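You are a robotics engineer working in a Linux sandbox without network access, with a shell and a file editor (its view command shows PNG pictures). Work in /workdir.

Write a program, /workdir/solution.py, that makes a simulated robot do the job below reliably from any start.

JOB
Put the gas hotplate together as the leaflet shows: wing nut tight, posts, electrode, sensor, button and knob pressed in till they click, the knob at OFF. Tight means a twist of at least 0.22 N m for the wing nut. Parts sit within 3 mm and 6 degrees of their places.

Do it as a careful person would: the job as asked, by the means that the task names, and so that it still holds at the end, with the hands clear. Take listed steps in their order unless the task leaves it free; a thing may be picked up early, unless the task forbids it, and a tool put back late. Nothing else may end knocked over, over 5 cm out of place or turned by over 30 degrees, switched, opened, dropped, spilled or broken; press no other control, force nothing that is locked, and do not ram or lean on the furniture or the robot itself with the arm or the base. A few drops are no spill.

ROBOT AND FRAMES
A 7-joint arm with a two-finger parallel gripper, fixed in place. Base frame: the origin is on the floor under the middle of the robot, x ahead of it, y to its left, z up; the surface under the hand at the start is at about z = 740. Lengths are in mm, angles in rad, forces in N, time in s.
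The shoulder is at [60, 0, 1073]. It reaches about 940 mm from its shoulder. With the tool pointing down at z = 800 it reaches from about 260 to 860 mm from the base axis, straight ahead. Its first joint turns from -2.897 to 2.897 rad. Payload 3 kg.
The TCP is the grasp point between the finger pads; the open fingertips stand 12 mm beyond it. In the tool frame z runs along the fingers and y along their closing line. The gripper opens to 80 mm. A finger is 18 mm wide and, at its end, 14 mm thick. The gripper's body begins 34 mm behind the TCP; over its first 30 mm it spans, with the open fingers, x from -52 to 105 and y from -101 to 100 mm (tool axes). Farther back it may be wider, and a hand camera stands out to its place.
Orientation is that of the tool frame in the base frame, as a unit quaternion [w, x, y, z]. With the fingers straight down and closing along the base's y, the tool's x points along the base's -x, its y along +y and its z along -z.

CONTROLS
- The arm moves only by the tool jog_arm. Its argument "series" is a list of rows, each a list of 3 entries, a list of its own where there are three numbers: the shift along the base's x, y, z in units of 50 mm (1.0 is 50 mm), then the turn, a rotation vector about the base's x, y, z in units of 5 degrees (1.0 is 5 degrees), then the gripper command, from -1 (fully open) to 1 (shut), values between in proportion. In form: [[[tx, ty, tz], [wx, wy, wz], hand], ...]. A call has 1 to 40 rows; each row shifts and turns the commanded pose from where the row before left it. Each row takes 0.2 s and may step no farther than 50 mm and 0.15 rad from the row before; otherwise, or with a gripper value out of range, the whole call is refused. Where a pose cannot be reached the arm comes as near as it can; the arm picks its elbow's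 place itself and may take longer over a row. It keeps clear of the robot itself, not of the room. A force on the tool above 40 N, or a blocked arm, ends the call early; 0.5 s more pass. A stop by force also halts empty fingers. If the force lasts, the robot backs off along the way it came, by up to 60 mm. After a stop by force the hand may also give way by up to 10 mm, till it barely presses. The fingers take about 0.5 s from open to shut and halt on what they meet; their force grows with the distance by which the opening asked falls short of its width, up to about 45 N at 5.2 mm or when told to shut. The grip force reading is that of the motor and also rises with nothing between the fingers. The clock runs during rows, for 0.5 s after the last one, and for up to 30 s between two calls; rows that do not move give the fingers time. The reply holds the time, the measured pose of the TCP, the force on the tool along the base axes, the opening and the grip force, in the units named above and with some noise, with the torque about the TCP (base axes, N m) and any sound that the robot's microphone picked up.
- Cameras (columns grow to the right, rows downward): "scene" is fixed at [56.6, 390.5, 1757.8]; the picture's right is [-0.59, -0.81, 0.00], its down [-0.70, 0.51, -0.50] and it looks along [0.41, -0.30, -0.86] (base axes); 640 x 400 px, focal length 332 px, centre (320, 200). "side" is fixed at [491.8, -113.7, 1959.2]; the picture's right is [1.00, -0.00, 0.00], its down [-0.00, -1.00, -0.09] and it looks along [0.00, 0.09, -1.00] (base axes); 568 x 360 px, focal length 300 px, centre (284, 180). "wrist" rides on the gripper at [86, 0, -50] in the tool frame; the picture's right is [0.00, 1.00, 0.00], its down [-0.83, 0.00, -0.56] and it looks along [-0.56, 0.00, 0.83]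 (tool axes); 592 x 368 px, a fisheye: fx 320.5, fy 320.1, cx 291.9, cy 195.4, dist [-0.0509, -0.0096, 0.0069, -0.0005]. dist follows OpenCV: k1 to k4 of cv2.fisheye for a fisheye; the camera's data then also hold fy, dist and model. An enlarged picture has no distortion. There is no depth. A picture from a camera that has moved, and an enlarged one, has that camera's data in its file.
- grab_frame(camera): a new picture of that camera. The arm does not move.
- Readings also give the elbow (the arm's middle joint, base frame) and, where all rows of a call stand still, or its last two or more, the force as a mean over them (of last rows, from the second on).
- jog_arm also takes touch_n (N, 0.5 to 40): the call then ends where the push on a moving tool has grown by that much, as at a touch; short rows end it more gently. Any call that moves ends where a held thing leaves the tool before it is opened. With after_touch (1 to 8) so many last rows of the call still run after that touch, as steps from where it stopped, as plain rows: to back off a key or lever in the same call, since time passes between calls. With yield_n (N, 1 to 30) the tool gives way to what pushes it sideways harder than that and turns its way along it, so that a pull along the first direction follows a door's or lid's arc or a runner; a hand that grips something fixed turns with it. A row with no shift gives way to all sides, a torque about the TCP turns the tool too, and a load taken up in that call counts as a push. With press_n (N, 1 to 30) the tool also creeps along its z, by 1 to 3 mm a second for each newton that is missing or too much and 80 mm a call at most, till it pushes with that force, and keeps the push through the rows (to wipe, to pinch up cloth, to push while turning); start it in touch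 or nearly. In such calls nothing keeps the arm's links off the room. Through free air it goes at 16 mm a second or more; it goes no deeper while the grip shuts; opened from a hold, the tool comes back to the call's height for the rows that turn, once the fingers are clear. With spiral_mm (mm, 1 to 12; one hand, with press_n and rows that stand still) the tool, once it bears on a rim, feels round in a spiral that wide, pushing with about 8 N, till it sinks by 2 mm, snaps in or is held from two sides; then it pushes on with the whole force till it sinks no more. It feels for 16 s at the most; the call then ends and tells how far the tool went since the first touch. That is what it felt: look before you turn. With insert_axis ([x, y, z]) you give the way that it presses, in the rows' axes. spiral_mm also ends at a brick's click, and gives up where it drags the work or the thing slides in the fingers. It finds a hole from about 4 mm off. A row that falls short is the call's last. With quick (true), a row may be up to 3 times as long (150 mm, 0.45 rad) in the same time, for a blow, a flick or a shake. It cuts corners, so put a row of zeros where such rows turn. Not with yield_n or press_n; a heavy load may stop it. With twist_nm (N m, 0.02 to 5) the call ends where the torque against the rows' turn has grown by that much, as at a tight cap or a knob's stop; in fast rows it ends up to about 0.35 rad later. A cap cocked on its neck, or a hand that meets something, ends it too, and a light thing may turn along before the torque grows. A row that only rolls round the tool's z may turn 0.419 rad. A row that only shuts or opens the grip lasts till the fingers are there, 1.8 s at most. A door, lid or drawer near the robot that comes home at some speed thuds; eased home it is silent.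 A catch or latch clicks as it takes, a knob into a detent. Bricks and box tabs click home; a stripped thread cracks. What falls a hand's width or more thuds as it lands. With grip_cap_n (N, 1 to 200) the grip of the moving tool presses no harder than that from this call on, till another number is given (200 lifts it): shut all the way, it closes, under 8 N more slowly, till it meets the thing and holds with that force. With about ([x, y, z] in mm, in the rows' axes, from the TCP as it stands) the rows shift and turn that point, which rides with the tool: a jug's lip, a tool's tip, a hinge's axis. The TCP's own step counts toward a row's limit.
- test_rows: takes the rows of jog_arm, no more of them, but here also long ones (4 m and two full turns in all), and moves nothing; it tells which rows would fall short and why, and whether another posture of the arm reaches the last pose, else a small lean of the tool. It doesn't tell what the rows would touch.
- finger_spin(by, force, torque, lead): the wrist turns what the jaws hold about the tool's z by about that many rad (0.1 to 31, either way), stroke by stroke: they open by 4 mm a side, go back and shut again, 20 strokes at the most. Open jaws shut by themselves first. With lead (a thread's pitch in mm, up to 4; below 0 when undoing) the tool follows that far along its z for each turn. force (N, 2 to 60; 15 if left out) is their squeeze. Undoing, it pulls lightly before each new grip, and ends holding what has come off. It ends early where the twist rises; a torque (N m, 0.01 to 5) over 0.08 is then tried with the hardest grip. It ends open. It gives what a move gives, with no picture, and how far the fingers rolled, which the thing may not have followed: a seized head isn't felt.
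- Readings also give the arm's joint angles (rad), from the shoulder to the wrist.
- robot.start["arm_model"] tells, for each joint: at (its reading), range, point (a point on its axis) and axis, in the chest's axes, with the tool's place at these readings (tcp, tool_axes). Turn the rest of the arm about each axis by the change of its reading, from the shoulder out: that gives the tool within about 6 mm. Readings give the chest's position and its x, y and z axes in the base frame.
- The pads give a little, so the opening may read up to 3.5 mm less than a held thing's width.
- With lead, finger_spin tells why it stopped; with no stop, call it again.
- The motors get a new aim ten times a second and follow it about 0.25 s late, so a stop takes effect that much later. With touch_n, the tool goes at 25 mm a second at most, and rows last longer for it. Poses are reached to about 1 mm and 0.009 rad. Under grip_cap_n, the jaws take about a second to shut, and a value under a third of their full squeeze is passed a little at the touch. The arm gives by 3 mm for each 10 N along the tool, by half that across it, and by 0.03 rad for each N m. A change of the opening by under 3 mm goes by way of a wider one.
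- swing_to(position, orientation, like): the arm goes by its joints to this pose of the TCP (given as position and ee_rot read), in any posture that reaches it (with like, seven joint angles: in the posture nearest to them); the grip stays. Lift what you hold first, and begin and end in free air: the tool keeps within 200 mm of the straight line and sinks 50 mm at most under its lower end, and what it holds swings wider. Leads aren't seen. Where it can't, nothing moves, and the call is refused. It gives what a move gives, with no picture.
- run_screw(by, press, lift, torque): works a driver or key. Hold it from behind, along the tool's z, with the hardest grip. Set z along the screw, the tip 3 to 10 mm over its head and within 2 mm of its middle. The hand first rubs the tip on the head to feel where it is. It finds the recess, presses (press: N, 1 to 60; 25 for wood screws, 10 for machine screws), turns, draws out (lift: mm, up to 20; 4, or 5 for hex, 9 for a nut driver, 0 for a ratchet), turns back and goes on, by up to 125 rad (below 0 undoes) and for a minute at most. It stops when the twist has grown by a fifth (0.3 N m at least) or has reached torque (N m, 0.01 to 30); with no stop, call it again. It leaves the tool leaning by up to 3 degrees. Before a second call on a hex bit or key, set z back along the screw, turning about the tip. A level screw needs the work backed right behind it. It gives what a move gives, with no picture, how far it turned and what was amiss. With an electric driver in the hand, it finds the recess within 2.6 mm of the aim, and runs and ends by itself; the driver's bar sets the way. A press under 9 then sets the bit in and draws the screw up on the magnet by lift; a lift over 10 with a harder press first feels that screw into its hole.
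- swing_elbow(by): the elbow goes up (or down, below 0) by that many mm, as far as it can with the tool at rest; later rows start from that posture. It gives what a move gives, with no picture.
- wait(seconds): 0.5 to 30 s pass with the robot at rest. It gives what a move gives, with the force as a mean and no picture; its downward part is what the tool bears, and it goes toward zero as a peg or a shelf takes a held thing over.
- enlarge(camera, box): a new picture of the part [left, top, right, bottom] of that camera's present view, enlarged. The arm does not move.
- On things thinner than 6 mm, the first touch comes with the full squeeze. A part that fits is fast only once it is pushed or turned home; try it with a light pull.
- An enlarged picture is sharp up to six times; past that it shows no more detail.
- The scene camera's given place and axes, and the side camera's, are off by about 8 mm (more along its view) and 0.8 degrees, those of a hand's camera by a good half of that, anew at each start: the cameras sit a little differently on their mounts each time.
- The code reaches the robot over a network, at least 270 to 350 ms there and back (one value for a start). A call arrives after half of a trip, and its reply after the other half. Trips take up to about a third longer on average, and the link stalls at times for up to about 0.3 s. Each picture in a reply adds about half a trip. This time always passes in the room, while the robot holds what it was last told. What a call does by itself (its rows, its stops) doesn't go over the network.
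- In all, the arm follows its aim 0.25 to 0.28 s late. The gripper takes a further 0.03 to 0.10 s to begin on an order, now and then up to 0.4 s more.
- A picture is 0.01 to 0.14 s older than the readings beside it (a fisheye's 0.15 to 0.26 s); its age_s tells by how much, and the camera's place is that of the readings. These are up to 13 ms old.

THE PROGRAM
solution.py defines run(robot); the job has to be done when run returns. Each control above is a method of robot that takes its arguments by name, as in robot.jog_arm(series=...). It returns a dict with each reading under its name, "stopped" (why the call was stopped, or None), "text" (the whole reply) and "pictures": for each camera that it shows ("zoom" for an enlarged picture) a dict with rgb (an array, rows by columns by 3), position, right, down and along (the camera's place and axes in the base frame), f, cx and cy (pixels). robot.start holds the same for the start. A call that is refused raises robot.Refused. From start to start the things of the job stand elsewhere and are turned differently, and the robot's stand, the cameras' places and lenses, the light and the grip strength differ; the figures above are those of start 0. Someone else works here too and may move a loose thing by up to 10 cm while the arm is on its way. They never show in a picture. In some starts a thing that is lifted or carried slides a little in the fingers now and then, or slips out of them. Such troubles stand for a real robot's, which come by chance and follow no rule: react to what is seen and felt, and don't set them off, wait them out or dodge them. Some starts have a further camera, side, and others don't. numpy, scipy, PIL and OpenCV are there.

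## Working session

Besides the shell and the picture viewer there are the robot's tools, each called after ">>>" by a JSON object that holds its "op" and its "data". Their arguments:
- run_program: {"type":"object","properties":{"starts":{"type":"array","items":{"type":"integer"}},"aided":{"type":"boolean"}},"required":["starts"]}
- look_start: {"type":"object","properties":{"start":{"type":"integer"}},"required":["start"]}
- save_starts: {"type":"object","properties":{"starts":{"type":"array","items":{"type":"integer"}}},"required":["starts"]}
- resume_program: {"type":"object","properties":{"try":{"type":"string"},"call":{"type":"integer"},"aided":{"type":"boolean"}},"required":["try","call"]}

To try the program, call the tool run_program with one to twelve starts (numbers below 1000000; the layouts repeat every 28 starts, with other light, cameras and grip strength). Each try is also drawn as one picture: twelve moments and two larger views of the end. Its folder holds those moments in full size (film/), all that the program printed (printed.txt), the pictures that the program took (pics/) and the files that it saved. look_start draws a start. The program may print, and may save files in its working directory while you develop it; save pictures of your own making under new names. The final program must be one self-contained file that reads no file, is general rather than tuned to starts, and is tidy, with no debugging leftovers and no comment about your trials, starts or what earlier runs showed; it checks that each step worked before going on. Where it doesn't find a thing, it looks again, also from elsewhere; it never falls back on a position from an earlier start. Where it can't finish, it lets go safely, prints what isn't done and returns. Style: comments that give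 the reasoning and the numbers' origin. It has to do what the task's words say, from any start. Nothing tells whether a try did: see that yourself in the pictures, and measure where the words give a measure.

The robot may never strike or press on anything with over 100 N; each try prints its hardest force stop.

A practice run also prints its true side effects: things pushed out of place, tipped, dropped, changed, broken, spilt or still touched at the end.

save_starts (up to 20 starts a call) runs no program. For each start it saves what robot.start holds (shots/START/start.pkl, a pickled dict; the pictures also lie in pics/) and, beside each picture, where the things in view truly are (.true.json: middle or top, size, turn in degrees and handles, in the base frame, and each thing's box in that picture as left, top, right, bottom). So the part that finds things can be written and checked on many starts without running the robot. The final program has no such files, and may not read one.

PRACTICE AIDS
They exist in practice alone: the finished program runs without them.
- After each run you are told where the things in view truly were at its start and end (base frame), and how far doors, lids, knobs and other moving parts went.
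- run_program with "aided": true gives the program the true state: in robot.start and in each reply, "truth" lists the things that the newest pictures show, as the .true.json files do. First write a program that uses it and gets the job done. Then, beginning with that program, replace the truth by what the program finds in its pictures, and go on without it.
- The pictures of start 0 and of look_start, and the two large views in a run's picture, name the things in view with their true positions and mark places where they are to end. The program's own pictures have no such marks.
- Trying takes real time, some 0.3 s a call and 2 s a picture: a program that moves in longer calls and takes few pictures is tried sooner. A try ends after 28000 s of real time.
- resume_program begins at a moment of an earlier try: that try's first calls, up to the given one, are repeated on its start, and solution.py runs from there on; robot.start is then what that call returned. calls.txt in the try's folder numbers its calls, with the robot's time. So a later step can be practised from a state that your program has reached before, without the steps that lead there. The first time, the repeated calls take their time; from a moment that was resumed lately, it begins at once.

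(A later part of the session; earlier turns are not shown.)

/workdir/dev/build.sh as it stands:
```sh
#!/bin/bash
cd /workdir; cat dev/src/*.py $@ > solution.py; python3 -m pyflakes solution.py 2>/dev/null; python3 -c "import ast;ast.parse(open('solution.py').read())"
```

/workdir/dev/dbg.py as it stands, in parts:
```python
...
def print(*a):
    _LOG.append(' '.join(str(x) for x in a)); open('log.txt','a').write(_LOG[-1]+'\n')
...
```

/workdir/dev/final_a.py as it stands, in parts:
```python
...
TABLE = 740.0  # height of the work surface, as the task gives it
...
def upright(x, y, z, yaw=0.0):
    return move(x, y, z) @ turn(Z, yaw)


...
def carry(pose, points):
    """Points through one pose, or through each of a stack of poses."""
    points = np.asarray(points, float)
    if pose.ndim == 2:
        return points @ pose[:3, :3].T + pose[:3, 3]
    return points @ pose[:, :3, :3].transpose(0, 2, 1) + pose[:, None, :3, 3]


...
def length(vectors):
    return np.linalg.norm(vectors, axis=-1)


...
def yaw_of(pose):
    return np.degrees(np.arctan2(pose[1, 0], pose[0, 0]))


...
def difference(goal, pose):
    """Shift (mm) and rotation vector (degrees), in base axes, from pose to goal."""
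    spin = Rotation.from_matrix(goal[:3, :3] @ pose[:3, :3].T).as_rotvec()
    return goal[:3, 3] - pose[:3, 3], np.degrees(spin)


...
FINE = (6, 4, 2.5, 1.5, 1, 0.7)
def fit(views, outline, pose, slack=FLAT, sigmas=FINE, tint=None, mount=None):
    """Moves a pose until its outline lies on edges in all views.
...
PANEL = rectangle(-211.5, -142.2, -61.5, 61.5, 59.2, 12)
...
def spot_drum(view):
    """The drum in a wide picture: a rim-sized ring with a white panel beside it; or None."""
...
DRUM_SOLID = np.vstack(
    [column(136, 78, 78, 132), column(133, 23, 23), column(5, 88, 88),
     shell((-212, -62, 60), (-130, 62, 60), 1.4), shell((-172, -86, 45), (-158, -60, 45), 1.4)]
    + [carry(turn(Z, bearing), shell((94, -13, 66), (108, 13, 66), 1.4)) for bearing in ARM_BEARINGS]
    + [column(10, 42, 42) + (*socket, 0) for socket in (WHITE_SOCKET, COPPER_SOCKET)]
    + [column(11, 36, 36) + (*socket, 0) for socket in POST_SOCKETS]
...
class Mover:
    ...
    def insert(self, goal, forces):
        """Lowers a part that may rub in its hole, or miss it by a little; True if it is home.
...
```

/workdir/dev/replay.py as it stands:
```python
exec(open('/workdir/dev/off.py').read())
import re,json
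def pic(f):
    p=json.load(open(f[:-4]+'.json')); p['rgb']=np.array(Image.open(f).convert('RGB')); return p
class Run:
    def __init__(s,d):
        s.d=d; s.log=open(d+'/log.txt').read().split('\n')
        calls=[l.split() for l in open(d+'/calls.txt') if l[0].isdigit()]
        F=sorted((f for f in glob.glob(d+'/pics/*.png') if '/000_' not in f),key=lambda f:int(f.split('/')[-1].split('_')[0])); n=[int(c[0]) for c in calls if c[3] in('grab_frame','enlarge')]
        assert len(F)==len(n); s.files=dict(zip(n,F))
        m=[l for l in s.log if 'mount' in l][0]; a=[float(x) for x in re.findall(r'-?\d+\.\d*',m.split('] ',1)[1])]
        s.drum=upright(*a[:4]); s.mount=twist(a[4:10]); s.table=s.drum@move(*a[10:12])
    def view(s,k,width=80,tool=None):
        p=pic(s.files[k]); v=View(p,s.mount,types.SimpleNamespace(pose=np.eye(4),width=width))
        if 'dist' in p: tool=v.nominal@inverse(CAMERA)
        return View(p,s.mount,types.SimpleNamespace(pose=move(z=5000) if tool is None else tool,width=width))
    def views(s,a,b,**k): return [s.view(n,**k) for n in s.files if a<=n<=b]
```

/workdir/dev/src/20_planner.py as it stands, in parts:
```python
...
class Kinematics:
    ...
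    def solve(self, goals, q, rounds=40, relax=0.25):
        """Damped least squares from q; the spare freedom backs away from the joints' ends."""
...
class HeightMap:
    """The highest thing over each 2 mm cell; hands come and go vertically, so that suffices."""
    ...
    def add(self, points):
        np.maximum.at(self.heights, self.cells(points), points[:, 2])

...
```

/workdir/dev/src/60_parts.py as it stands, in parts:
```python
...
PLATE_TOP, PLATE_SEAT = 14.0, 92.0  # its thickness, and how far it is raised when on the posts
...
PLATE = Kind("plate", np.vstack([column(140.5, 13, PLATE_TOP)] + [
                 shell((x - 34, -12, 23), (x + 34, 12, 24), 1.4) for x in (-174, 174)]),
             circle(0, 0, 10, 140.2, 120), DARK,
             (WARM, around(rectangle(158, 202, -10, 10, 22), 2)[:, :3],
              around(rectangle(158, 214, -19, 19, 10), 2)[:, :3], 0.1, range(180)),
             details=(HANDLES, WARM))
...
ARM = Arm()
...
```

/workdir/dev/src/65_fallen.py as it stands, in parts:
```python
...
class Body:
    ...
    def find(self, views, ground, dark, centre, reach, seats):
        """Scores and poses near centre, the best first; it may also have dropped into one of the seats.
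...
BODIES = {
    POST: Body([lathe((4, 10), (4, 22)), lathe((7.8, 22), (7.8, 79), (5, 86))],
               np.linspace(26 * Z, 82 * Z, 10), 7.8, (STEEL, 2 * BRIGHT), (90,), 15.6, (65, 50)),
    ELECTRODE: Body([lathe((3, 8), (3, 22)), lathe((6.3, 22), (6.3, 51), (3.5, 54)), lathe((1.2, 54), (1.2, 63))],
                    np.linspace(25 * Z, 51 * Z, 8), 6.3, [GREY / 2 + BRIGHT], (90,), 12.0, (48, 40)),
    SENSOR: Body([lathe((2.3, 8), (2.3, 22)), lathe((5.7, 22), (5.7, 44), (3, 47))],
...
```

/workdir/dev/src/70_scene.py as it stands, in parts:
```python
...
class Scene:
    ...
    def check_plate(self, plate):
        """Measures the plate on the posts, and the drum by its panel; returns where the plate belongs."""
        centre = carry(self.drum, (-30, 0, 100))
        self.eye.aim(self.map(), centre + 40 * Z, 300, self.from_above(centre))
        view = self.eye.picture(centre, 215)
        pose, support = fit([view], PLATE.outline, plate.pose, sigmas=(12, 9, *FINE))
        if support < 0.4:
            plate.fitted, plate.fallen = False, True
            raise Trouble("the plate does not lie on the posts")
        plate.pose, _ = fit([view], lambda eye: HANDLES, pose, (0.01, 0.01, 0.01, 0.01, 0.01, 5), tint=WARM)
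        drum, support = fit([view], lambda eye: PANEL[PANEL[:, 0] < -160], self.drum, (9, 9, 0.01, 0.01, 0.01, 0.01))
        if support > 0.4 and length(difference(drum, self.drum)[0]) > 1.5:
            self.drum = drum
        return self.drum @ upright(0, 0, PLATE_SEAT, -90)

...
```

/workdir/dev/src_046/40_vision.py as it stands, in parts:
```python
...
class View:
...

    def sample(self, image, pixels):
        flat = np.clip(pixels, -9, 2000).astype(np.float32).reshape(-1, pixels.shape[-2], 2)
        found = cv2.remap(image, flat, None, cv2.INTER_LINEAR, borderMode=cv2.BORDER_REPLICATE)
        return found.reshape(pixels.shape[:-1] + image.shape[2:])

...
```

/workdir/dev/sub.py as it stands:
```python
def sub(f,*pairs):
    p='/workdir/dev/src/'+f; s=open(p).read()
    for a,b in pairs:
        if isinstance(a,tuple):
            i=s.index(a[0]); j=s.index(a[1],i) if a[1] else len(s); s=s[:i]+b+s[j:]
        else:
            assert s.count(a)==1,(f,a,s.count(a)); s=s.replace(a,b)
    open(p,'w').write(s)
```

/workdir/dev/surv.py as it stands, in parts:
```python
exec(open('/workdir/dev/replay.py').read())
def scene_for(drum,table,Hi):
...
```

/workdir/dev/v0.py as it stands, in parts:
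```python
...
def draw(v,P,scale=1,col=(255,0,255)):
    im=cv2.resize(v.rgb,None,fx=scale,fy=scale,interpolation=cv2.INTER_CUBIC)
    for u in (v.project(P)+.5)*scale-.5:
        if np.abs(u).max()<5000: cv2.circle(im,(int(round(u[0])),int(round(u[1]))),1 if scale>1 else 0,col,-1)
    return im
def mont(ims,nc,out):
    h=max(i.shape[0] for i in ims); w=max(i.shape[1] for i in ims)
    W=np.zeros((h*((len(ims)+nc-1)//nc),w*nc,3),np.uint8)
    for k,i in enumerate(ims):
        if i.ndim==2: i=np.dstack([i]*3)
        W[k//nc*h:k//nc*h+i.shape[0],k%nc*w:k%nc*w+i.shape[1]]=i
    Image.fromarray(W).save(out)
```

>>> {"op": "run_program", "data": {"starts": [24,25,26,27]}}

```text
start 24: the program ran to its end; ended at 1477 s after 621 calls; force stops 0; side effects: none; picture: runs/047_start24/film.png
truly, at the start (base frame, mm): gas hotplate drum middle [379.0, -436.0, 784.0], turned -135.0 degrees; burner hub middle [405.0, -172.0, 754.0], turned 25.0 degrees; burner arm middle [94.0, -514.0, 751.0], turned 134.0 degrees; burner arm middle [118.0, -463.0, 747.0], turned 150.0 degrees; burner arm middle [222.0, -606.0, 762.0], turned -136.0 degrees; burner arm middle [347.0, -768.0, 747.0], turned -177.0 degrees; burner arm middle [9.0, -588.0, 747.0], turned 48.0 degrees; burner arm middle [224.0, -563.0, 760.0], turned 41.0 degrees; burner cover middle [633.0, 76.0, 745.0], turned -68.0 degrees; crepe plate middle [685.0, -207.0, 752.0], turned -137.0 degrees; wing nut middle [509.0, -115.0, 749.0], turned -88.0 degrees; plate post middle [148.0, -713.0, 788.0], turned -131.0 degrees; plate post middle [182.0, -743.0, 788.0], turned -131.0 degrees; plate post middle [216.0, -772.0, 788.0], turned -131.0 degrees; spark electrode middle [114.0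, -684.0, 776.0], turned -131.0 degrees; flame sensor middle [80.0, -654.0, 776.0], turned -131.0 degrees
truly, at the end (base frame, mm): gas hotplate drum middle [379.0, -436.0, 784.0], turned -135.0 degrees; burner hub middle [407.0, -464.0, 776.0], turned -15.0 degrees; burner arm middle [346.0, -447.0, 791.0], turned 165.0 degrees; burner arm middle [363.0, -508.0, 791.0], turned -135.0 degrees; burner arm middle [424.0, -524.0, 791.0], turned -75.0 degrees; burner arm middle [391.0, -403.0, 791.0], turned 105.0 degrees; burner arm middle [468.0, -480.0, 791.0], turned -15.0 degrees; burner arm middle [451.0, -419.0, 791.0], turned 45.0 degrees; burner cover middle [407.0, -464.0, 808.0], turned -128.0 degrees; crepe plate middle [407.0, -464.0, 844.0], turned -135.0 degrees; wing nut middle [407.0, -463.0, 823.0], turned -170.0 degrees; plate post middle [490.0, -547.0, 802.0], turned 169.0 degrees; plate post middle [293.0, -494.0, 802.0], turned -131.0 degrees; plate post middle [437.0, -349.0, 802.0], turned 64.0 degrees; gas knob middle [302.0, -323.0, 811.0], turned -135.0 degrees; red spark button middle [260.0, -366.0, 808.0], turned 11.0 degrees
survey: done
hub: done
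burner arm 1: done
burner arm 2: done
burner arm 3: done
burner arm 4: done
burner arm 5: the burner arm has been moved
burner arm 5: done
burner arm 6: done
cover: done
wing nut: done
electrode: done
sensor: done
post: done
post: done
post: done
button: done
knob: done
clicks: done
plate: done
clicks under the plate: done

start 25: the program ran to its end; ended at 1222 s after 503 calls; force stops 0; side effects: none; picture: runs/047_start25/film.png
truly, at the start (base frame, mm): gas hotplate drum middle [471.0, 344.0, 784.0], turned -45.0 degrees; burner hub middle [172.0, 377.0, 754.0], turned 0.0 degrees; burner arm middle [543.0, 38.0, 747.0], turned 22.0 degrees; burner arm middle [751.0, 15.0, 747.0], turned 10.0 degrees; burner arm middle [874.0, 153.0, 747.0], turned 47.0 degrees; burner arm middle [663.0, 210.0, 762.0], turned -45.0 degrees; burner arm middle [564.0, 156.0, 760.0], turned -17.0 degrees; burner arm middle [784.0, 316.0, 747.0], turned 92.0 degrees; burner cover middle [-7.0, 575.0, 745.0], turned -135.0 degrees; crepe plate middle [240.0, 643.0, 752.0], turned -51.0 degrees; wing nut middle [110.0, 429.0, 749.0], turned 14.0 degrees; plate post middle [711.0, 104.0, 788.0], turned -43.0 degrees; plate post middle [742.0, 137.0, 788.0], turned -43.0 degrees; plate post middle [773.0, 170.0, 788.0], turned -43.0 degrees; spark electrode middle [681.0, 72.0, 776.0], turned -43.0 degrees; flame sensor middle [650.0, 39.0, 776.0], turned -43.0 degrees
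truly, at the end (base frame, mm): gas hotplate drum middle [471.0, 344.0, 784.0], turned -45.0 degrees; burner hub middle [498.0, 371.0, 776.0], turned -45.0 degrees; burner arm middle [515.0, 432.0, 791.0], turned 75.0 degrees; burner arm middle [482.0, 310.0, 791.0], turned -105.0 degrees; burner arm middle [437.0, 354.0, 791.0], turned -165.0 degrees; burner arm middle [559.0, 387.0, 791.0], turned 15.0 degrees; burner arm middle [543.0, 326.0, 791.0], turned -45.0 degrees; burner arm middle [454.0, 416.0, 791.0], turned 135.0 degrees; burner cover middle [499.0, 370.0, 808.0], turned 165.0 degrees; crepe plate middle [498.0, 372.0, 844.0], turned -45.0 degrees; wing nut middle [499.0, 371.0, 823.0], turned -80.0 degrees; plate post middle [582.0, 454.0, 802.0], turned -43.0 degrees; plate post middle [529.0, 257.0, 802.0], turned -13.0 degrees; plate post middle [385.0, 402.0, 802.0], turned -179.0 degrees; spark electrode middle [448.0, 320.0, 796.0], turned 46.0 degrees; gas knob middle [358.0, 267.0, 811.0], turned -45.0 degrees
survey: done
hub: done
burner arm 1: done
burner arm 2: done
burner arm 3: done
burner arm 4: done
burner arm 5: done
burner arm 6: done
cover: done
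wing nut: done
electrode: done
sensor: done
post: done
post: done
post: done
button: done
knob: done
clicks: done
plate: done
clicks under the plate: done

start 26: the program ran to its end; ended at 2263 s after 1006 calls; force stops 0; side effects: none; picture: runs/047_start26/film.png
truly, at the start (base frame, mm): gas hotplate drum middle [541.0, -97.0, 784.0], turned -90.0 degrees; burner hub middle [349.0, 123.0, 754.0], turned 151.0 degrees; burner arm middle [471.0, -502.0, 747.0], turned -9.0 degrees; burner arm middle [735.0, -310.0, 747.0], turned 33.0 degrees; burner arm middle [528.0, -314.0, 762.0], turned -92.0 degrees; burner arm middle [723.0, -477.0, 747.0], turned 67.0 degrees; burner arm middle [368.0, -442.0, 747.0], turned 133.0 degrees; burner arm middle [663.0, -527.0, 747.0], turned 52.0 degrees; burner cover middle [338.0, 300.0, 745.0], turned -86.0 degrees; crepe plate middle [547.0, 303.0, 752.0], turned -91.0 degrees; wing nut middle [368.0, 207.0, 749.0], turned 53.0 degrees; plate post middle [558.0, -427.0, 788.0], turned -93.0 degrees; plate post middle [603.0, -429.0, 788.0], turned -93.0 degrees; plate post middle [648.0, -431.0, 788.0], turned -93.0 degrees; spark electrode middle [513.0, -425.0, 776.0], turned -93.0 degrees; flame sensor middle [468.0, -423.0, 776.0], turned -93.0 degrees
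truly, at the end (base frame, mm): gas hotplate drum middle [541.0, -97.0, 784.0], turned -90.0 degrees; burner hub middle [579.0, -96.0, 776.0], turned -29.0 degrees; burner arm middle [578.0, -33.0, 791.0], turned 90.0 degrees; burner arm middle [633.0, -64.0, 791.0], turned 30.0 degrees; burner arm middle [579.0, -159.0, 791.0], turned -89.0 degrees; burner arm middle [524.0, -128.0, 791.0], turned -150.0 degrees; burner arm middle [634.0, -128.0, 791.0], turned -30.0 degrees; burner arm middle [524.0, -65.0, 791.0], turned 150.0 degrees; burner cover middle [580.0, -96.0, 808.0], turned -146.0 degrees; crepe plate middle [579.0, -97.0, 844.0], turned -90.0 degrees; wing nut middle [580.0, -96.0, 823.0], turned -48.0 degrees; plate post middle [698.0, -96.0, 802.0], turned -93.0 degrees; plate post middle [521.0, -199.0, 802.0], turned -47.0 degrees; plate post middle [520.0, 6.0, 802.0], turned -33.0 degrees; gas knob middle [406.0, -72.0, 811.0], turned -90.0 degrees; red spark button middle [407.0, -132.0, 808.0], turned 175.0 degrees
survey: done
hub: the hub was hard to reach, and has been taken to a handier place
hub: done
burner arm 1: the part slipped out of the fingers
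burner arm 1: OpenCV(4.12.0) /io/opencv/modules/imgproc/src/imgwarp.cpp:1703: error: (-215:Assertion failed) !_map1.empty() in function 'remap'

burner arm 1: done
burner arm 2: the part slipped out of the fingers
burner arm 2: done
burner arm 3: done
burner arm 4: done
burner arm 5: the part slipped out of the fingers
burner arm 5: the part slipped out of the fingers
burner arm 5: done
burner arm 6: the part slipped out of the fingers
burner arm 6: done
cover: done
wing nut: done
electrode: done
sensor: done
post: done
post: done
post: done
button: done
knob: the part slipped out of the fingers
knob: done
clicks: done
plate: done
clicks under the plate: done

start 27: the program ran to its end; ended at 1411 s after 574 calls; force stops 0; side effects: none; picture: runs/047_start27/film.png
truly, at the start (base frame, mm): gas hotplate drum middle [626.0, 10.0, 784.0], turned -90.0 degrees; burner hub middle [584.0, 215.0, 754.0], turned -108.0 degrees; burner arm middle [742.0, -256.0, 762.0], turned 45.0 degrees; burner arm middle [511.0, -241.0, 759.0], turned -41.0 degrees; burner arm middle [529.0, -421.0, 747.0], turned 74.0 degrees; burner arm middle [622.0, -135.0, 751.0], turned 173.0 degrees; burner arm middle [850.0, -197.0, 747.0], turned -40.0 degrees; burner arm middle [681.0, -404.0, 747.0], turned 132.0 degrees; burner cover middle [482.0, 443.0, 745.0], turned -90.0 degrees; crepe plate middle [651.0, 403.0, 752.0], turned -90.0 degrees; wing nut middle [473.0, 353.0, 749.0], turned 107.0 degrees; plate post middle [660.0, -335.0, 788.0], turned -90.0 degrees; plate post middle [705.0, -335.0, 788.0], turned -90.0 degrees; plate post middle [750.0, -335.0, 788.0], turned -90.0 degrees; spark electrode middle [615.0, -335.0, 776.0], turned -90.0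 degrees; flame sensor middle [570.0, -335.0, 776.0], turned -90.0 degrees
truly, at the end (base frame, mm): gas hotplate drum middle [627.0, 10.0, 784.0], turned -90.0 degrees; burner hub middle [665.0, 10.0, 776.0], turned -150.0 degrees; burner arm middle [665.0, 73.0, 791.0], turned 90.0 degrees; burner arm middle [720.0, -21.0, 791.0], turned -30.0 degrees; burner arm middle [720.0, 42.0, 791.0], turned 30.0 degrees; burner arm middle [611.0, -21.0, 791.0], turned -150.0 degrees; burner arm middle [665.0, -52.0, 791.0], turned -91.0 degrees; burner arm middle [611.0, 42.0, 791.0], turned 150.0 degrees; burner cover middle [665.0, 10.0, 808.0], turned -131.0 degrees; crepe plate middle [667.0, 10.0, 844.0], turned -90.0 degrees; wing nut middle [665.0, 10.0, 823.0], turned 0.0 degrees; plate post middle [783.0, 10.0, 802.0], turned -105.0 degrees; plate post middle [606.0, -92.0, 802.0], turned -120.0 degrees; plate post middle [606.0, 112.0, 802.0], turned -27.0 degrees; spark electrode middle [593.0, 10.0, 796.0], turned -165.0 degrees; flame sensor middle [701.0, -52.0, 796.0], turned -45.0 degrees
survey: done
hub: done
burner arm 1: done
burner arm 2: done
burner arm 3: done
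burner arm 4: done
burner arm 5: done
burner arm 6: done
cover: done
wing nut: done
electrode: done
sensor: done
post: done
post: done
post: done
button: done
knob: done
clicks: done
plate: done
clicks under the plate: done
```

View /workdir/runs/047_start26/film.png

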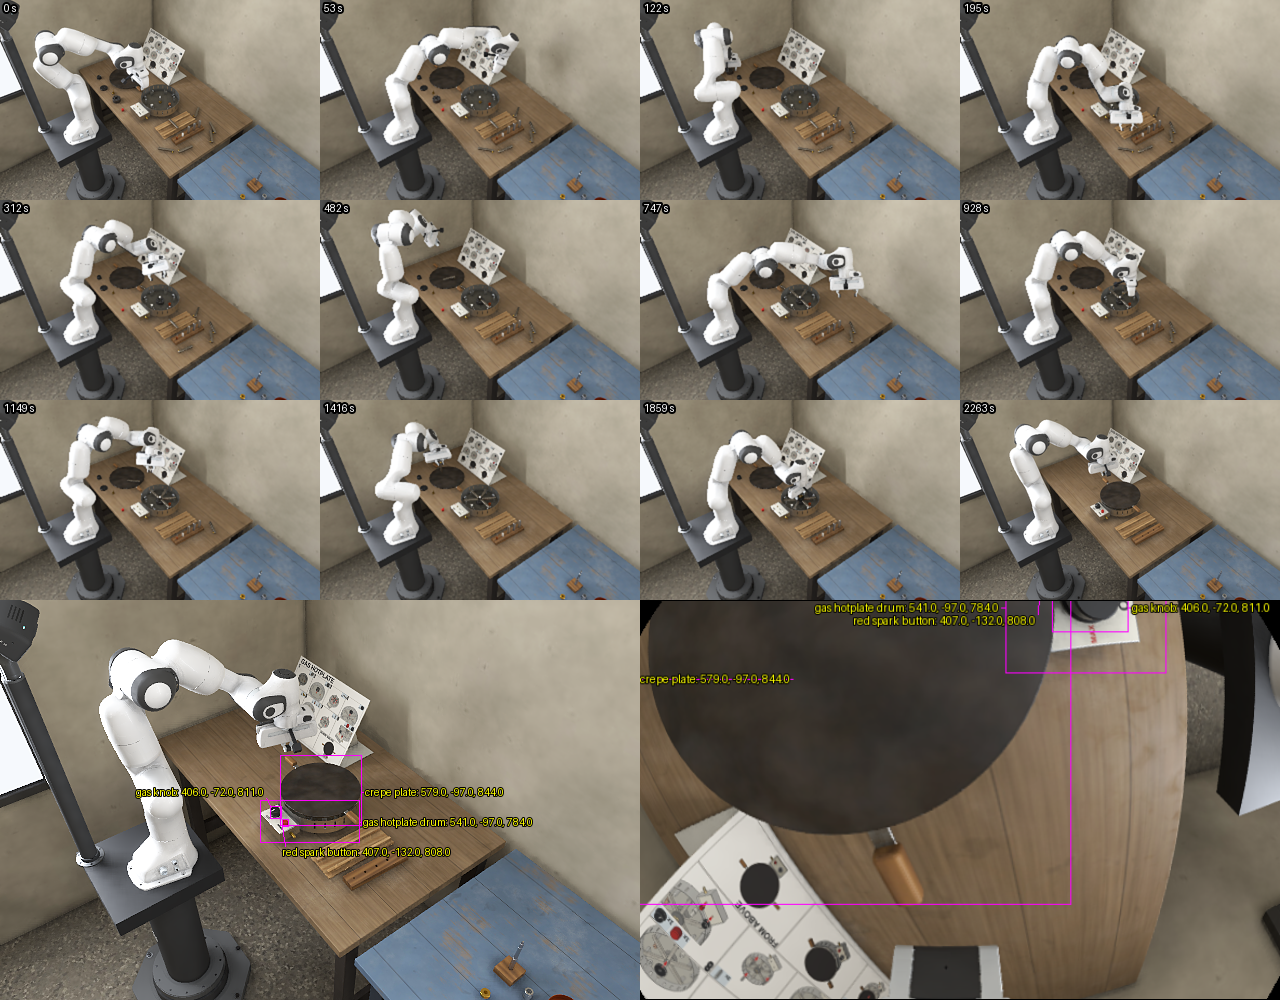

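```bash
cd /workdir; ls runs/047_start26 runs/047_start26/film; sed -n 85,175p runs/047_start26/calls.txt | tr '\n' ';' | sed 's/ s / /g'
```

```text
runs/047_start26:
calls.txt
film
film.png
pics
printed.txt
solution.py

runs/047_start26/film:
00_0s.png
01_53s.png
02_122s.png
03_195s.png
04_312s.png
05_482s.png
06_747s.png
07_928s.png
08_1149s.png
09_1416s.png
10_1859s.png
11_2263s.png
85 190.2 swing_to;86 190.6 enlarge;87 194.7 jog_arm;88 197.6 swing_to;89 198.0 enlarge;90 201.3 jog_arm;91 202.9 jog_arm;92 204.8 jog_arm;93 207.3 jog_arm;94 210.0 swing_to;95 213.3 swing_to;96 214.9 jog_arm;97 216.2 jog_arm;98 217.5 jog_arm;99 219.0 jog_arm;100 221.0 jog_arm;101 223.0 jog_arm;102 226.8 swing_to;103 231.3 swing_to;104 232.6 jog_arm;105 233.0 enlarge;106 236.3 jog_arm;107 237.8 jog_arm;108 239.7 jog_arm;109 240.9 jog_arm;110 247.8 swing_to;111 249.8 jog_arm;112 253.0 jog_arm;113 254.6 jog_arm;114 256.4 jog_arm;115 259.3 swing_to;116 259.6 enlarge;117 264.5 swing_to;118 264.8 enlarge;119 267.0 jog_arm;120 270.0 swing_to;121 270.3 enlarge;122 273.6 jog_arm;123 275.1 jog_arm;124 277.0 jog_arm;125 278.4 jog_arm;126 281.1 swing_to;127 282.3 jog_arm;128 284.5 jog_arm;129 287.1 swing_to;130 287.6 enlarge;131 289.2 swing_to;132 289.6 enlarge;133 291.9 swing_to;134 292.2 enlarge;135 295.2 swing_to;136 295.5 enlarge;137 299.4 swing_to;138 299.7 enlarge;139 303.4 swing_to;140 303.8 grab_frame;141 307.0 jog_arm;142 308.9 swing_to;143 309.2 enlarge;144 311.7 swing_to;145 312.0 enlarge;146 314.2 swing_to;147 314.6 enlarge;148 319.3 jog_arm;149 321.6 swing_to;150 322.0 enlarge;151 325.1 swing_to;152 325.4 enlarge;153 327.8 swing_to;154 328.1 enlarge;155 330.9 jog_arm;156 332.9 swing_to;157 333.2 enlarge;158 335.6 swing_to;159 335.9 enlarge;160 338.0 swing_to;161 338.4 enlarge;162 342.0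 jog_arm;163 344.1 jog_arm;164 345.7 swing_to;165 346.1 enlarge;166 347.8 swing_to;167 348.1 enlarge;168 350.6 swing_to;169 350.9 enlarge;170 353.6 swing_to;171 354.0 enlarge;172 357.7 swing_to;173 358.1 enlarge;174 361.5 swing_to;175 361.9 grab_frame;
```

```bash
cd /workdir; python3 - <<'E'
s=open('dev/replay.py').read()
s=s.replace("s.d=d; s.log=open(d+'/log.txt').read().split('\\n')","import os; s.d=d; s.log=open(d+'/log.txt').read().split('\\n') if os.path.exists(d+'/log.txt') else None")
s=s.replace("        m=[l for l in s.log","""        if s.log is None:
            s.mount=np.eye(4); V=[s.view(k) for k in n[:8]]
            s.drum,sup,s.mount=fit(V[3:]+V[:3],drum_outline,spot_drum(V[0]),(20,20,.3,.01,.01,5),(12,9,6,4,2.5,2.5,1.5,1,1,.7),mount=np.eye(4)); return
        m=[l for l in s.log""")
open('dev/replay.py','w').write(s)
E
cat > /tmp/h2.py <<'E'
exec(open('/workdir/dev/replay.py').read())
import traceback
R=Run('runs/047_start26'); print(R.drum[:3,3],yaw_of(R.drum))
V=R.views(143,161)
mont([cv2.resize(v.rgb,(360,360)) for v in V],3)
ground=HeightMap(); ground.add(carry(R.drum,DRUM_SOLID)); ground.add(carry(upright(547,303,TABLE,-1),PLATE.solid))
def meet(V):
    A=0;b=0
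    for v in V:
        d=v.pose[:3,2]; M=np.eye(3)-np.outer(d,d); A=A+M; b=b+M@v.pose[:3,3]
    return np.linalg.solve(A,b)
for k in (3,6):
    c=meet(V[k:k+3]); print(c)
    for t in range(8):
        try:
            r=BODIES[ARM].find(V[k:k+3],ground,np.array([R.drum[:2,3],(547,303)]),c,20,[]); print('%.2f'%r[0][0],r[0][1][:3,3],end='; ')
        except Exception: print(traceback.format_exc()[-1500:]); break
E
python3 /tmp/h2.py
```

```text
[579.4 -96.3 739.8] 0.27465932641751833
[ 584.1 -275.9  743.5]
0.06 [ 568.1 -278.3  756.7]; 0.06 [ 568.2 -278.4  756.8]; 0.06 [ 568.1 -278.4  756.7]; 0.05 [ 597.6 -281.5  745.6]; 0.05 [ 597.6 -281.5  745.5]; 0.06 [ 597.6 -281.5  745.5]; 0.05 [ 597.6 -281.5  745.5]; 0.06 [ 597.6 -281.5  745.5]; [ 588.2 -133.5  815.6]
Traceback (most recent call last):
  File "/tmp/h2.py", line 16, in <module>
    r=BODIES[ARM].find(V[k:k+3],ground,np.array([R.drum[:2,3],(547,303)]),c,20,[]); print('%.2f'%r[0][0],r[0][1][:3,3],end='; ')
  File "<string>", line 1158, in find
  File "<string>", line 1125, in settle
  File "<string>", line 1125, in <genexpr>
  File "<string>", line 596, in fit
  File "<string>", line 515, in edges
  File "<string>", line 515, in <genexpr>
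  File "<string>", line 496, in sample
cv2.error: OpenCV(4.12.0) /io/opencv/modules/imgproc/src/imgwarp.cpp:1703: error: (-215:Assertion failed) !_map1.empty() in function 'remap'
```

View /tmp/a.png

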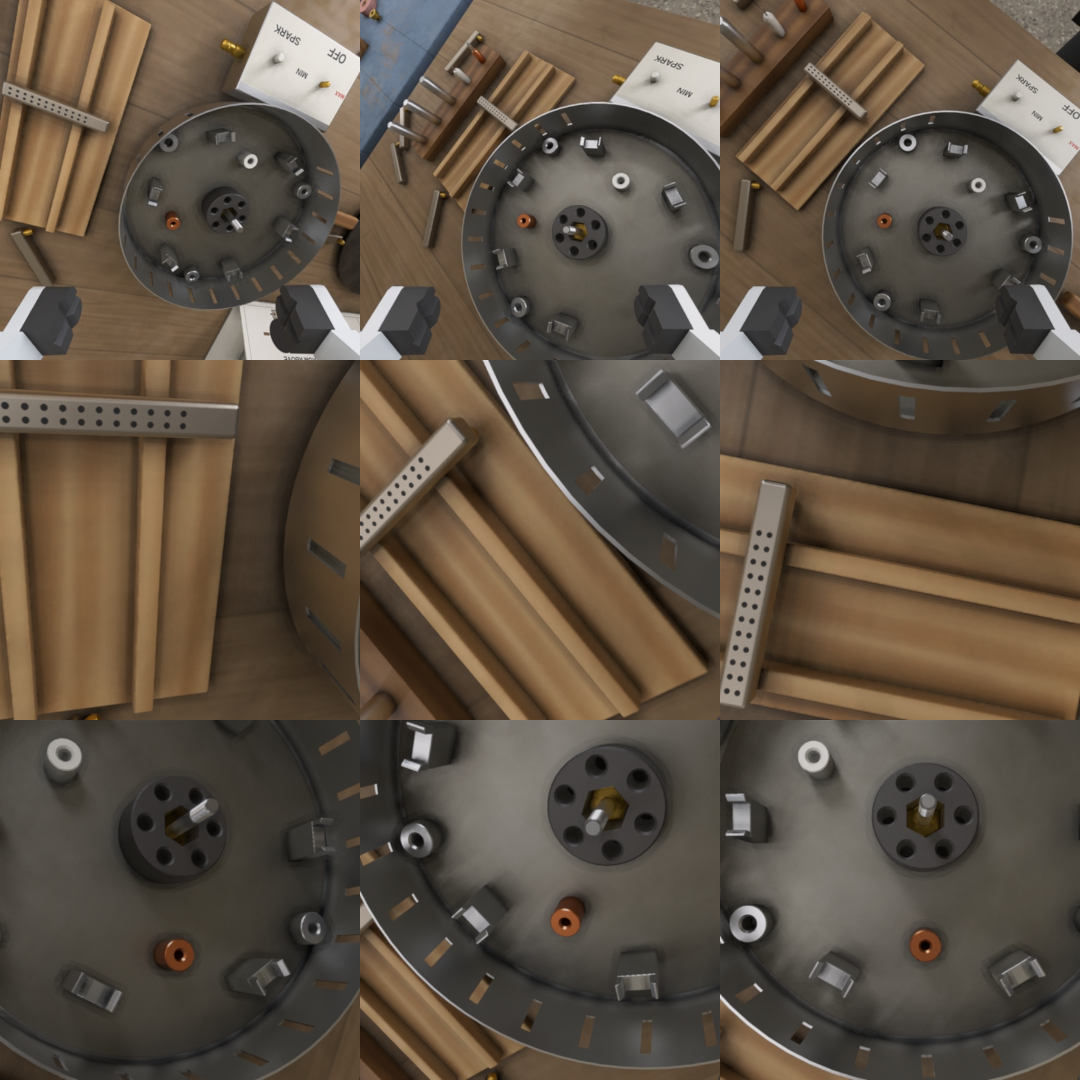

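```bash
cd /workdir; cat > /tmp/p.py <<'E'
import sys; sys.path.insert(0,'/workdir/dev')
from sub import sub
sub('40_vision.py',('''    def sample(self, image, pixels):
''','''    def sample(self, image, pixels):
        if not pixels.size:  # a bar seen end-on has no flanks, and remap refuses an empty list
            return np.zeros(pixels.shape[:-1] + image.shape[2:], image.dtype)
'''))
E
python3 /tmp/p.py; python3 /tmp/h2.py; echo; grep "check plate" runs/0*/log.txt | sed -E 's/runs\///; s/log.txt://; s/array//g; s/ +/ /g' | cut -c1-140 | tail -40
```

```text
[579.4 -96.3 739.8] 0.27465932641751833
[ 584.1 -275.9  743.5]
0.06 [ 568.1 -278.4  756.8]; 0.07 [ 569.3 -299.6  759.9]; 0.06 [ 568.1 -278.3  756.8]; 0.10 [ 570.  -298.2  760.9]; 0.06 [ 568.1 -278.3  756.7]; 0.09 [ 569.  -299.6  759.6]; 0.09 [ 568.9 -299.6  759.4]; 0.09 [ 569.  -299.5  759.3]; [ 588.2 -133.5  815.6]
0.14 [ 609.7 -144.7  808.8]; 0.14 [ 591.1 -141.1  811.5]; 0.15 [ 589.9 -140.5  811.3]; 0.13 [ 591.  -141.2  811.6]; 0.13 [ 591.1 -141.3  811.5]; 0.14 [ 591.  -141.2  811.5]; 0.14 [ 592.3 -143.3  814.2]; 0.14 [ 592.3 -143.2  814.2]; 
032_start5/ [477 983s] check plate (([-0.2, 0.6, 0. ]), ([ 0. , -0. , -1.2])) panel [0.3 0.6 0. ] 0.8531050765215126 true-est [-0.7 -0.7 -2.
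032_start5/ [493 1018s] check plate (([ 0.9, -0.4, 0. ]), ([-0., -0., 0.])) panel [-0.6 0. 0. ] 0.8450982177135254 true-est [ 0.4 -0.7 -2. ]
032_start5/ [511 1051s] check plate (([ 0.3, -0.1, 0. ]), ([-0., -0., -0.])) panel [-0.4 0. 0. ] 0.8420110141194196 true-est [-0.1 -0.4 -2. 
032_start5/ [527 1082s] check plate (([ 0.5, -0. , 0. ]), ([-0., -0., 0.])) panel [ 0.1 -0.1 0. ] 0.8547051846517826 true-est [ 0. -0.3 -2. 
032_start5/ [543 1114s] check plate (([ 0.4, -0.6, 0. ]), ([-0. , -0. , -0.2])) panel [-0. 0.2 0. ] 0.8531898116463467 true-est [-0. -0.9 -2
032_start5/ [559 1147s] check plate (([0.4, 0.1, 0. ]), ([-0. , -0. , 0.3])) panel [0.2 0.1 0. ] 0.8502178071379064 true-est [-0.1 -1.2 -2. 
032_start5/ [577 1184s] check plate (([-0.2, 0.2, 0. ]), ([ 0. , -0. , -1.2])) panel [0.6 0.6 0. ] 0.8618898111693863 true-est [-0.6 -0.1 -2
032_start5/ [593 1219s] check plate (([0.6, 0. , 0. ]), ([-0., -0., 0.])) panel [0.1 0.1 0. ] 0.8512789698616424 true-est [ 0.1 -1.3 -2. ] y
032_start5/ [609 1253s] check plate (([-0.3, 0.3, 0. ]), ([ 0. , -0. , -1.4])) panel [0.6 0.7 0. ] 0.8610389102500551 true-est [-0.8 -1. -2.
032_start5/ [625 1288s] check plate (([0.7, 0.6, 0. ]), ([-0. , -0. , -0.2])) panel [-0. -0.7 0. ] 0.8537120119964314 true-est [ 0.2 0.3 -2.
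032_start5/ [643 1322s] check plate (([0.3, 0.3, 0. ]), ([-0. , -0. , -0.2])) panel [-0.3 -0.2 0. ] 0.8416159288952092 true-est [-0.2 0. -2.
032_start5/ [659 1356s] check plate (([0.8, 0.3, 0. ]), ([-0. , -0. , 0.1])) panel [-0.4 -0.1 0. ] 0.8491216641014613 true-est [ 0.4 -1. -2.
032_start5/ [675 1390s] check plate (([-0.2, 0.4, 0. ]), ([ 0. , -0. , -1.4])) panel [0.5 0.7 0. ] 0.8584841623090307 true-est [-0.7 -0.9 -2
032_start5/ [691 1424s] check plate (([0.7, 0.3, 0. ]), ([-0. , -0. , -0.1])) panel [-0.2 -0. 0. ] 0.8463741135931367 true-est [ 0.3 -1. -2.
035_start3/ [721 1664s] check plate (([ 0.1, 0.8, -2. ]), ([-0. , -0. , 1.6])) true-est [-1.5 -1.9 -1.4] yaw -91.0/-92 tilt 0/0
036_start30/ [606 1441s] check plate (([-1.3, 0.5, -2. ]), ([-0., -0., 1.])) true-est [-0.3 0.7 -1.4] yaw -135.0/-136 tilt 0/0
036_start32/ [601 1481s] check plate (([ 0.1, 0.2, -2. ]), ([-0. , -0. , 0.7])) true-est [ 0.6 0.1 -1.7] yaw -90.0/-91 tilt 0/0
037_start40/ [388 798s] check plate (([-1.2, 1. , -2. ]), ([-0. , -0. , 0.4])) true-est [-0.6 0.6 -1.8] yaw -89.0/-90 tilt 0/0
038_start29/ [544 1302s] check plate (([-1.4, 1.3, -2. ]), ([-0. , -0. , -0.3])) true-est [ 0.3 0.6 -0.3] yaw -135.0/-135 tilt 1/0
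038_start29/ [554 1322s] check plate (([-1.6, 0.9, -0. ]), ([ 0. , 0. , -0.1])) true-est [-0.9 0.2 0.7] yaw -135.0/-135 tilt 0/0
038_start29/ [564 1338s] check plate (([-0.9, 1.3, -0. ]), ([ 0. , 0. , -0.1])) true-est [-1.3 -0.4 0.7] yaw -135.0/-135 tilt 0/0
038_start37/ [714 1686s] check plate (([-1.2, 0.2, -2. ]), ([-0. , -0. , -0.2])) true-est [ 0.3 0.1 -2.1] yaw 91.0/-88 tilt 0/0
038_start38/ [758 1834s] check plate (([-0.4, -0.6, -2. ]), ([-0. , -0. , 0.2])) true-est [ 1.1 0.6 -1.4] yaw -135.0/-135 tilt 0/0
038_start63/ [649 1599s] check plate (([-0.6, -1.3, -2. ]), ([ 0. , 0. , -0.7])) true-est [ 0.7 0.8 -1.6] yaw 135.0/-44 tilt 0/0
041_start28/ [538 1353s] check plate (([-1.9, -0. , -2. ]), ([-0. , -0. , -0.6])) true-est [ 0.3 -0.8 -1.7] yaw -91.0/-90 tilt 0/0
041_start28/ [548 1374s] check plate (([-1.8, -0.5, -0. ]), ([-0. , 0. , 0.8])) true-est [-0.6 -1.3 0.3] yaw -90.0/-91 tilt 0/0
041_start28/ [558 1394s] check plate (([-1.6, 0.6, -0. ]), ([-0. , 0. , 0.7])) true-est [-0.4 -0.2 0.3] yaw -90.0/-91 tilt 0/0
041_start33/ [652 1632s] check plate (([-1.5, -1.5, -2. ]), ([ 0. , -0. , 0.9])) true-est [-0.4 0.6 -0.7] yaw -45.0/-46 tilt 1/0
041_start33/ [662 1653s] check plate (([-1.7, -2.6, -0. ]), ([-0. , 0. , -0.3])) true-est [-0.6 -1.5 0.3] yaw -46.0/-45 tilt 0/0
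041_start33/ [672 1675s] check plate (([-1.4, -0.4, -0. ]), ([-0. , -0. , 0.5])) true-est [-1.3 -0.3 0.3] yaw -45.0/-45 tilt 0/0
041_start39/ [606 1650s] check plate (([ 0.7, -0.5, -2. ]), ([-0. , -0. , 0.9])) true-est [ 0.9 0.1 -1.9] yaw -135.0/-136 tilt 0/0
041_start41/ [521 1347s] check plate (([ 0.6, -1.3, -2. ]), ([ 0. , -0. , -0.1])) true-est [ 0.4 0.1 -1.4] yaw -89.0/-89 tilt 0/0
042_start16/ [756 2006s] check plate (([-2.4, 0.1, -2. ]), ([-0. , -0. , 0.8])) 
042_start16/ [766 2025s] check plate (([-1.6, 0.6, -0. ]), ([-0. , 0. , -0.3])) 
042_start17/ [583 1552s] check plate (([ 1.1, 1.4, -2. ]), ([ 0. , -0. , -0.5])) 
043_start18/ [542 1309s] check plate (([ 1. , -0.1, -2. ]), ([ 0. , -0. , -0.6])) 
043_start20/ [669 1554s] check plate (([ 2.1, 0.2, -2. ]), ([-0. , -0. , 0.7])) 
043_start20/ [679 1572s] check plate (([ 0. , 0.5, -0. ]), ([-0. , -0. , 0.4])) 
043_start21/ [597 1374s] check plate (([ 2.5, 1.1, -2. ]), ([-0. , -0. , -0.6])) 
043_start21/ [607 1392s] check plate (([ 1.4, 0.9, -0. ]), ([-0. , 0. , 0.4])) 
```

```bash
cd /workdir; cat > /tmp/h3.py <<'E'
exec(open('/workdir/dev/replay.py').read())
np.set_printoptions(precision=2)
ims=[]
for n in (24,25,26,27):
    R=Run('runs/047_start%d'%n); ks=sorted(R.files)
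    print(n,R.drum[:3,3],ks[-6:])
    for k in ks[-4:]:
        v=R.view(k)
        seat=R.drum@upright(0,0,PLATE_SEAT,-90)
        p,s=fit([v],PLATE.outline,seat,sigmas=(12,9,*FINE))
        if s<.4: continue
        d,s2=fit([v],lambda e:PANEL[PANEL[:,0]<-160],R.drum,(9,9,.01,.01,.01,.01))
        print('  ',k,'plate',p[:2,3],'%.2f'%s,'drum',d[:2,3],'%.2f'%s2,'cam',v.pose[:3,3])
    ims.append(draw(v,lambda e:PANEL,d,draw(v,PLATE.outline,p)))
mont(ims,2)
E
python3 /tmp/h3.py
```

```text
24 [ 406.74 -463.7   739.4 ] [565, 567, 570, 590, 593, 600]
   570 plate [ 406.05 -465.  ] 0.48 drum [ 406.74 -463.7 ] 0.00 cam [ 518.47 -362.26  895.35]
   590 plate [ 406.94 -465.83] 0.76 drum [ 407.21 -464.53] 0.89 cam [ 386.79 -440.85 1176.56]
   600 plate [ 407.14 -464.84] 0.78 drum [ 407.45 -464.29] 0.63 cam [ 385.91 -440.67 1176.36]
25 [498.36 370.59 739.44] [443, 456, 458, 460, 463, 483]
   458 plate [500.83 367.9 ] 0.69 drum [498.8  369.53] 0.86 cam [ 354.33  263.38 1008.35]
   460 plate [489.92 377.4 ] 0.81 drum [498.36 370.59] 0.00 cam [ 242.48  638.72 1150.04]
   463 plate [502.   369.12] 0.41 drum [498.36 370.59] 0.00 cam [383.23 459.31 898.54]
   483 plate [497.24 371.21] 0.76 drum [498.44 370.68] 0.85 cam [ 478.1   344.36 1179.83]
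26 [579.41 -96.29 739.82] [943, 956, 958, 960, 963, 983]
   958 plate [ 576.8  -106.56] 0.42 drum [579.24 -97.4 ] 0.82 cam [407.87 -68.93 998.25]
   983 plate [578.32 -97.05] 0.78 drum [579.2  -96.12] 0.87 cam [ 547.12 -100.43 1170.13]
27 [665.51  10.54 739.63] [518, 520, 523, 543, 546, 553]
   523 plate [666.55  13.51] 0.49 drum [665.51  10.54] 0.00 cam [653.03 175.99 899.  ]
   543 plate [668.13  11.14] 0.71 drum [667.31   9.31] 0.87 cam [ 637.71   12.03 1180.57]
   546 plate [666.99  11.16] 0.82 drum [665.51  10.54] 0.00 cam [665.16 -80.98 953.28]
   553 plate [667.78  10.28] 0.73 drum [666.67  10.43] 0.88 cam [ 635.31    9.64 1180.66]
```

View /tmp/a.png

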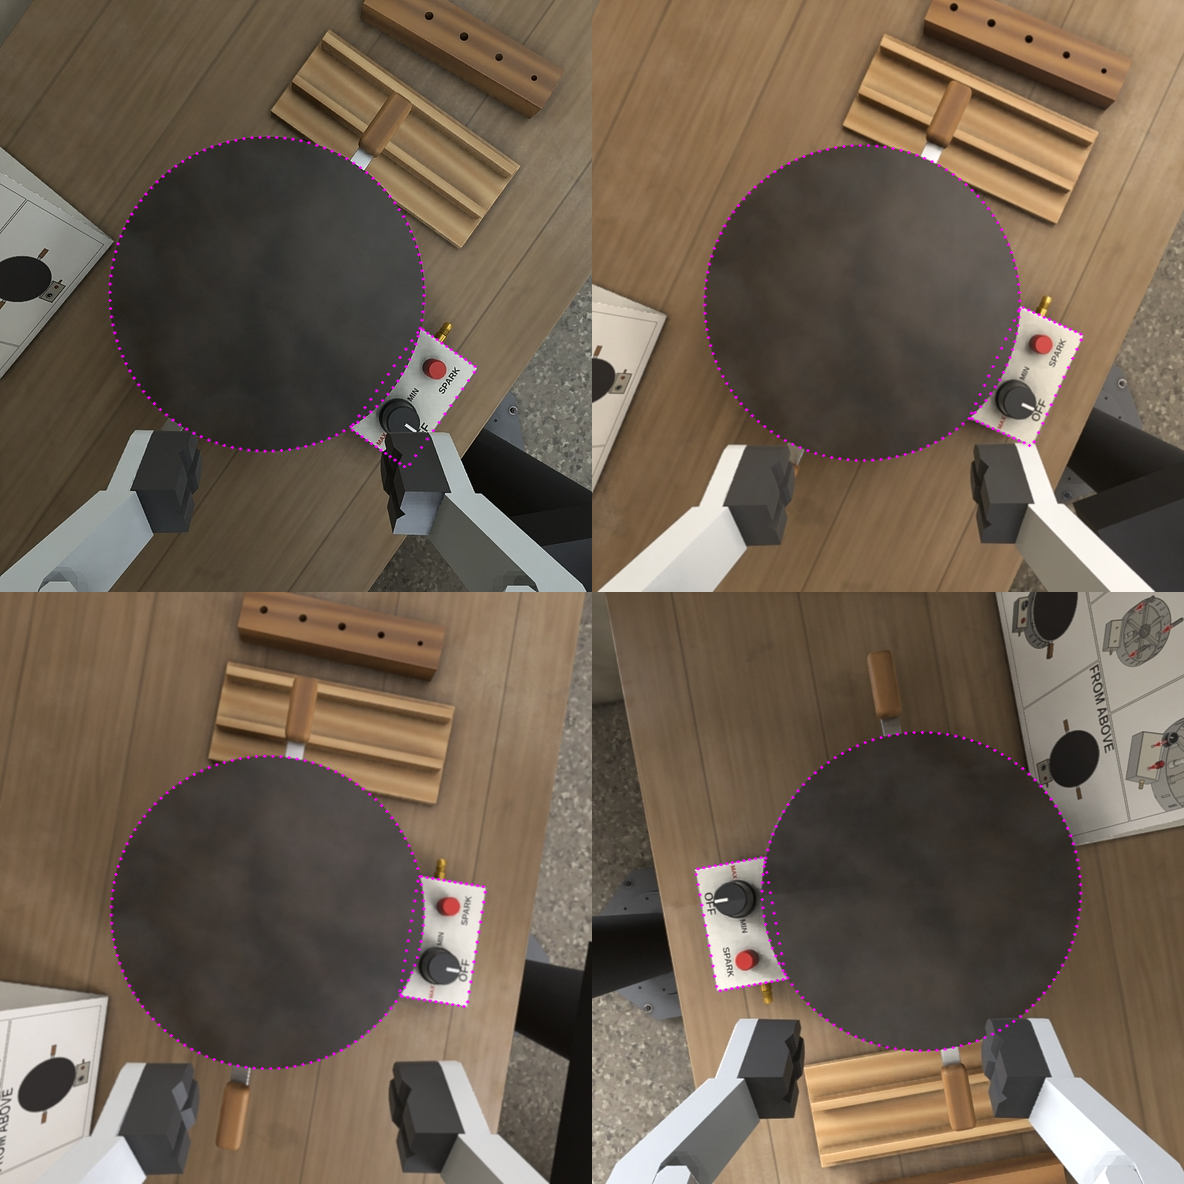

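```bash
cd /workdir; cat > /tmp/p.py <<'E'
import sys; sys.path.insert(0,'/workdir/dev')
from sub import sub
sub('70_scene.py',('''        if support > 0.4 and length(difference(drum, self.drum)[0]) > 1.5:
''','''        if support > 0.4:  # with both taken from one picture, an error in the camera's pose cancels out
'''))
E
python3 /tmp/p.py; dev/build.sh; cp solution.py dev/final_b.py; diff dev/final_a.py solution.py
```

```text
494a495,496
>         if not pixels.size:  # a bar seen end-on has no flanks, and remap refuses an empty list
>             return np.zeros(pixels.shape[:-1] + image.shape[2:], image.dtype)
1609c1611
<         if support > 0.4 and length(difference(drum, self.drum)[0]) > 1.5:
---
>         if support > 0.4:  # with both taken from one picture, an error in the camera's pose cancels out
```

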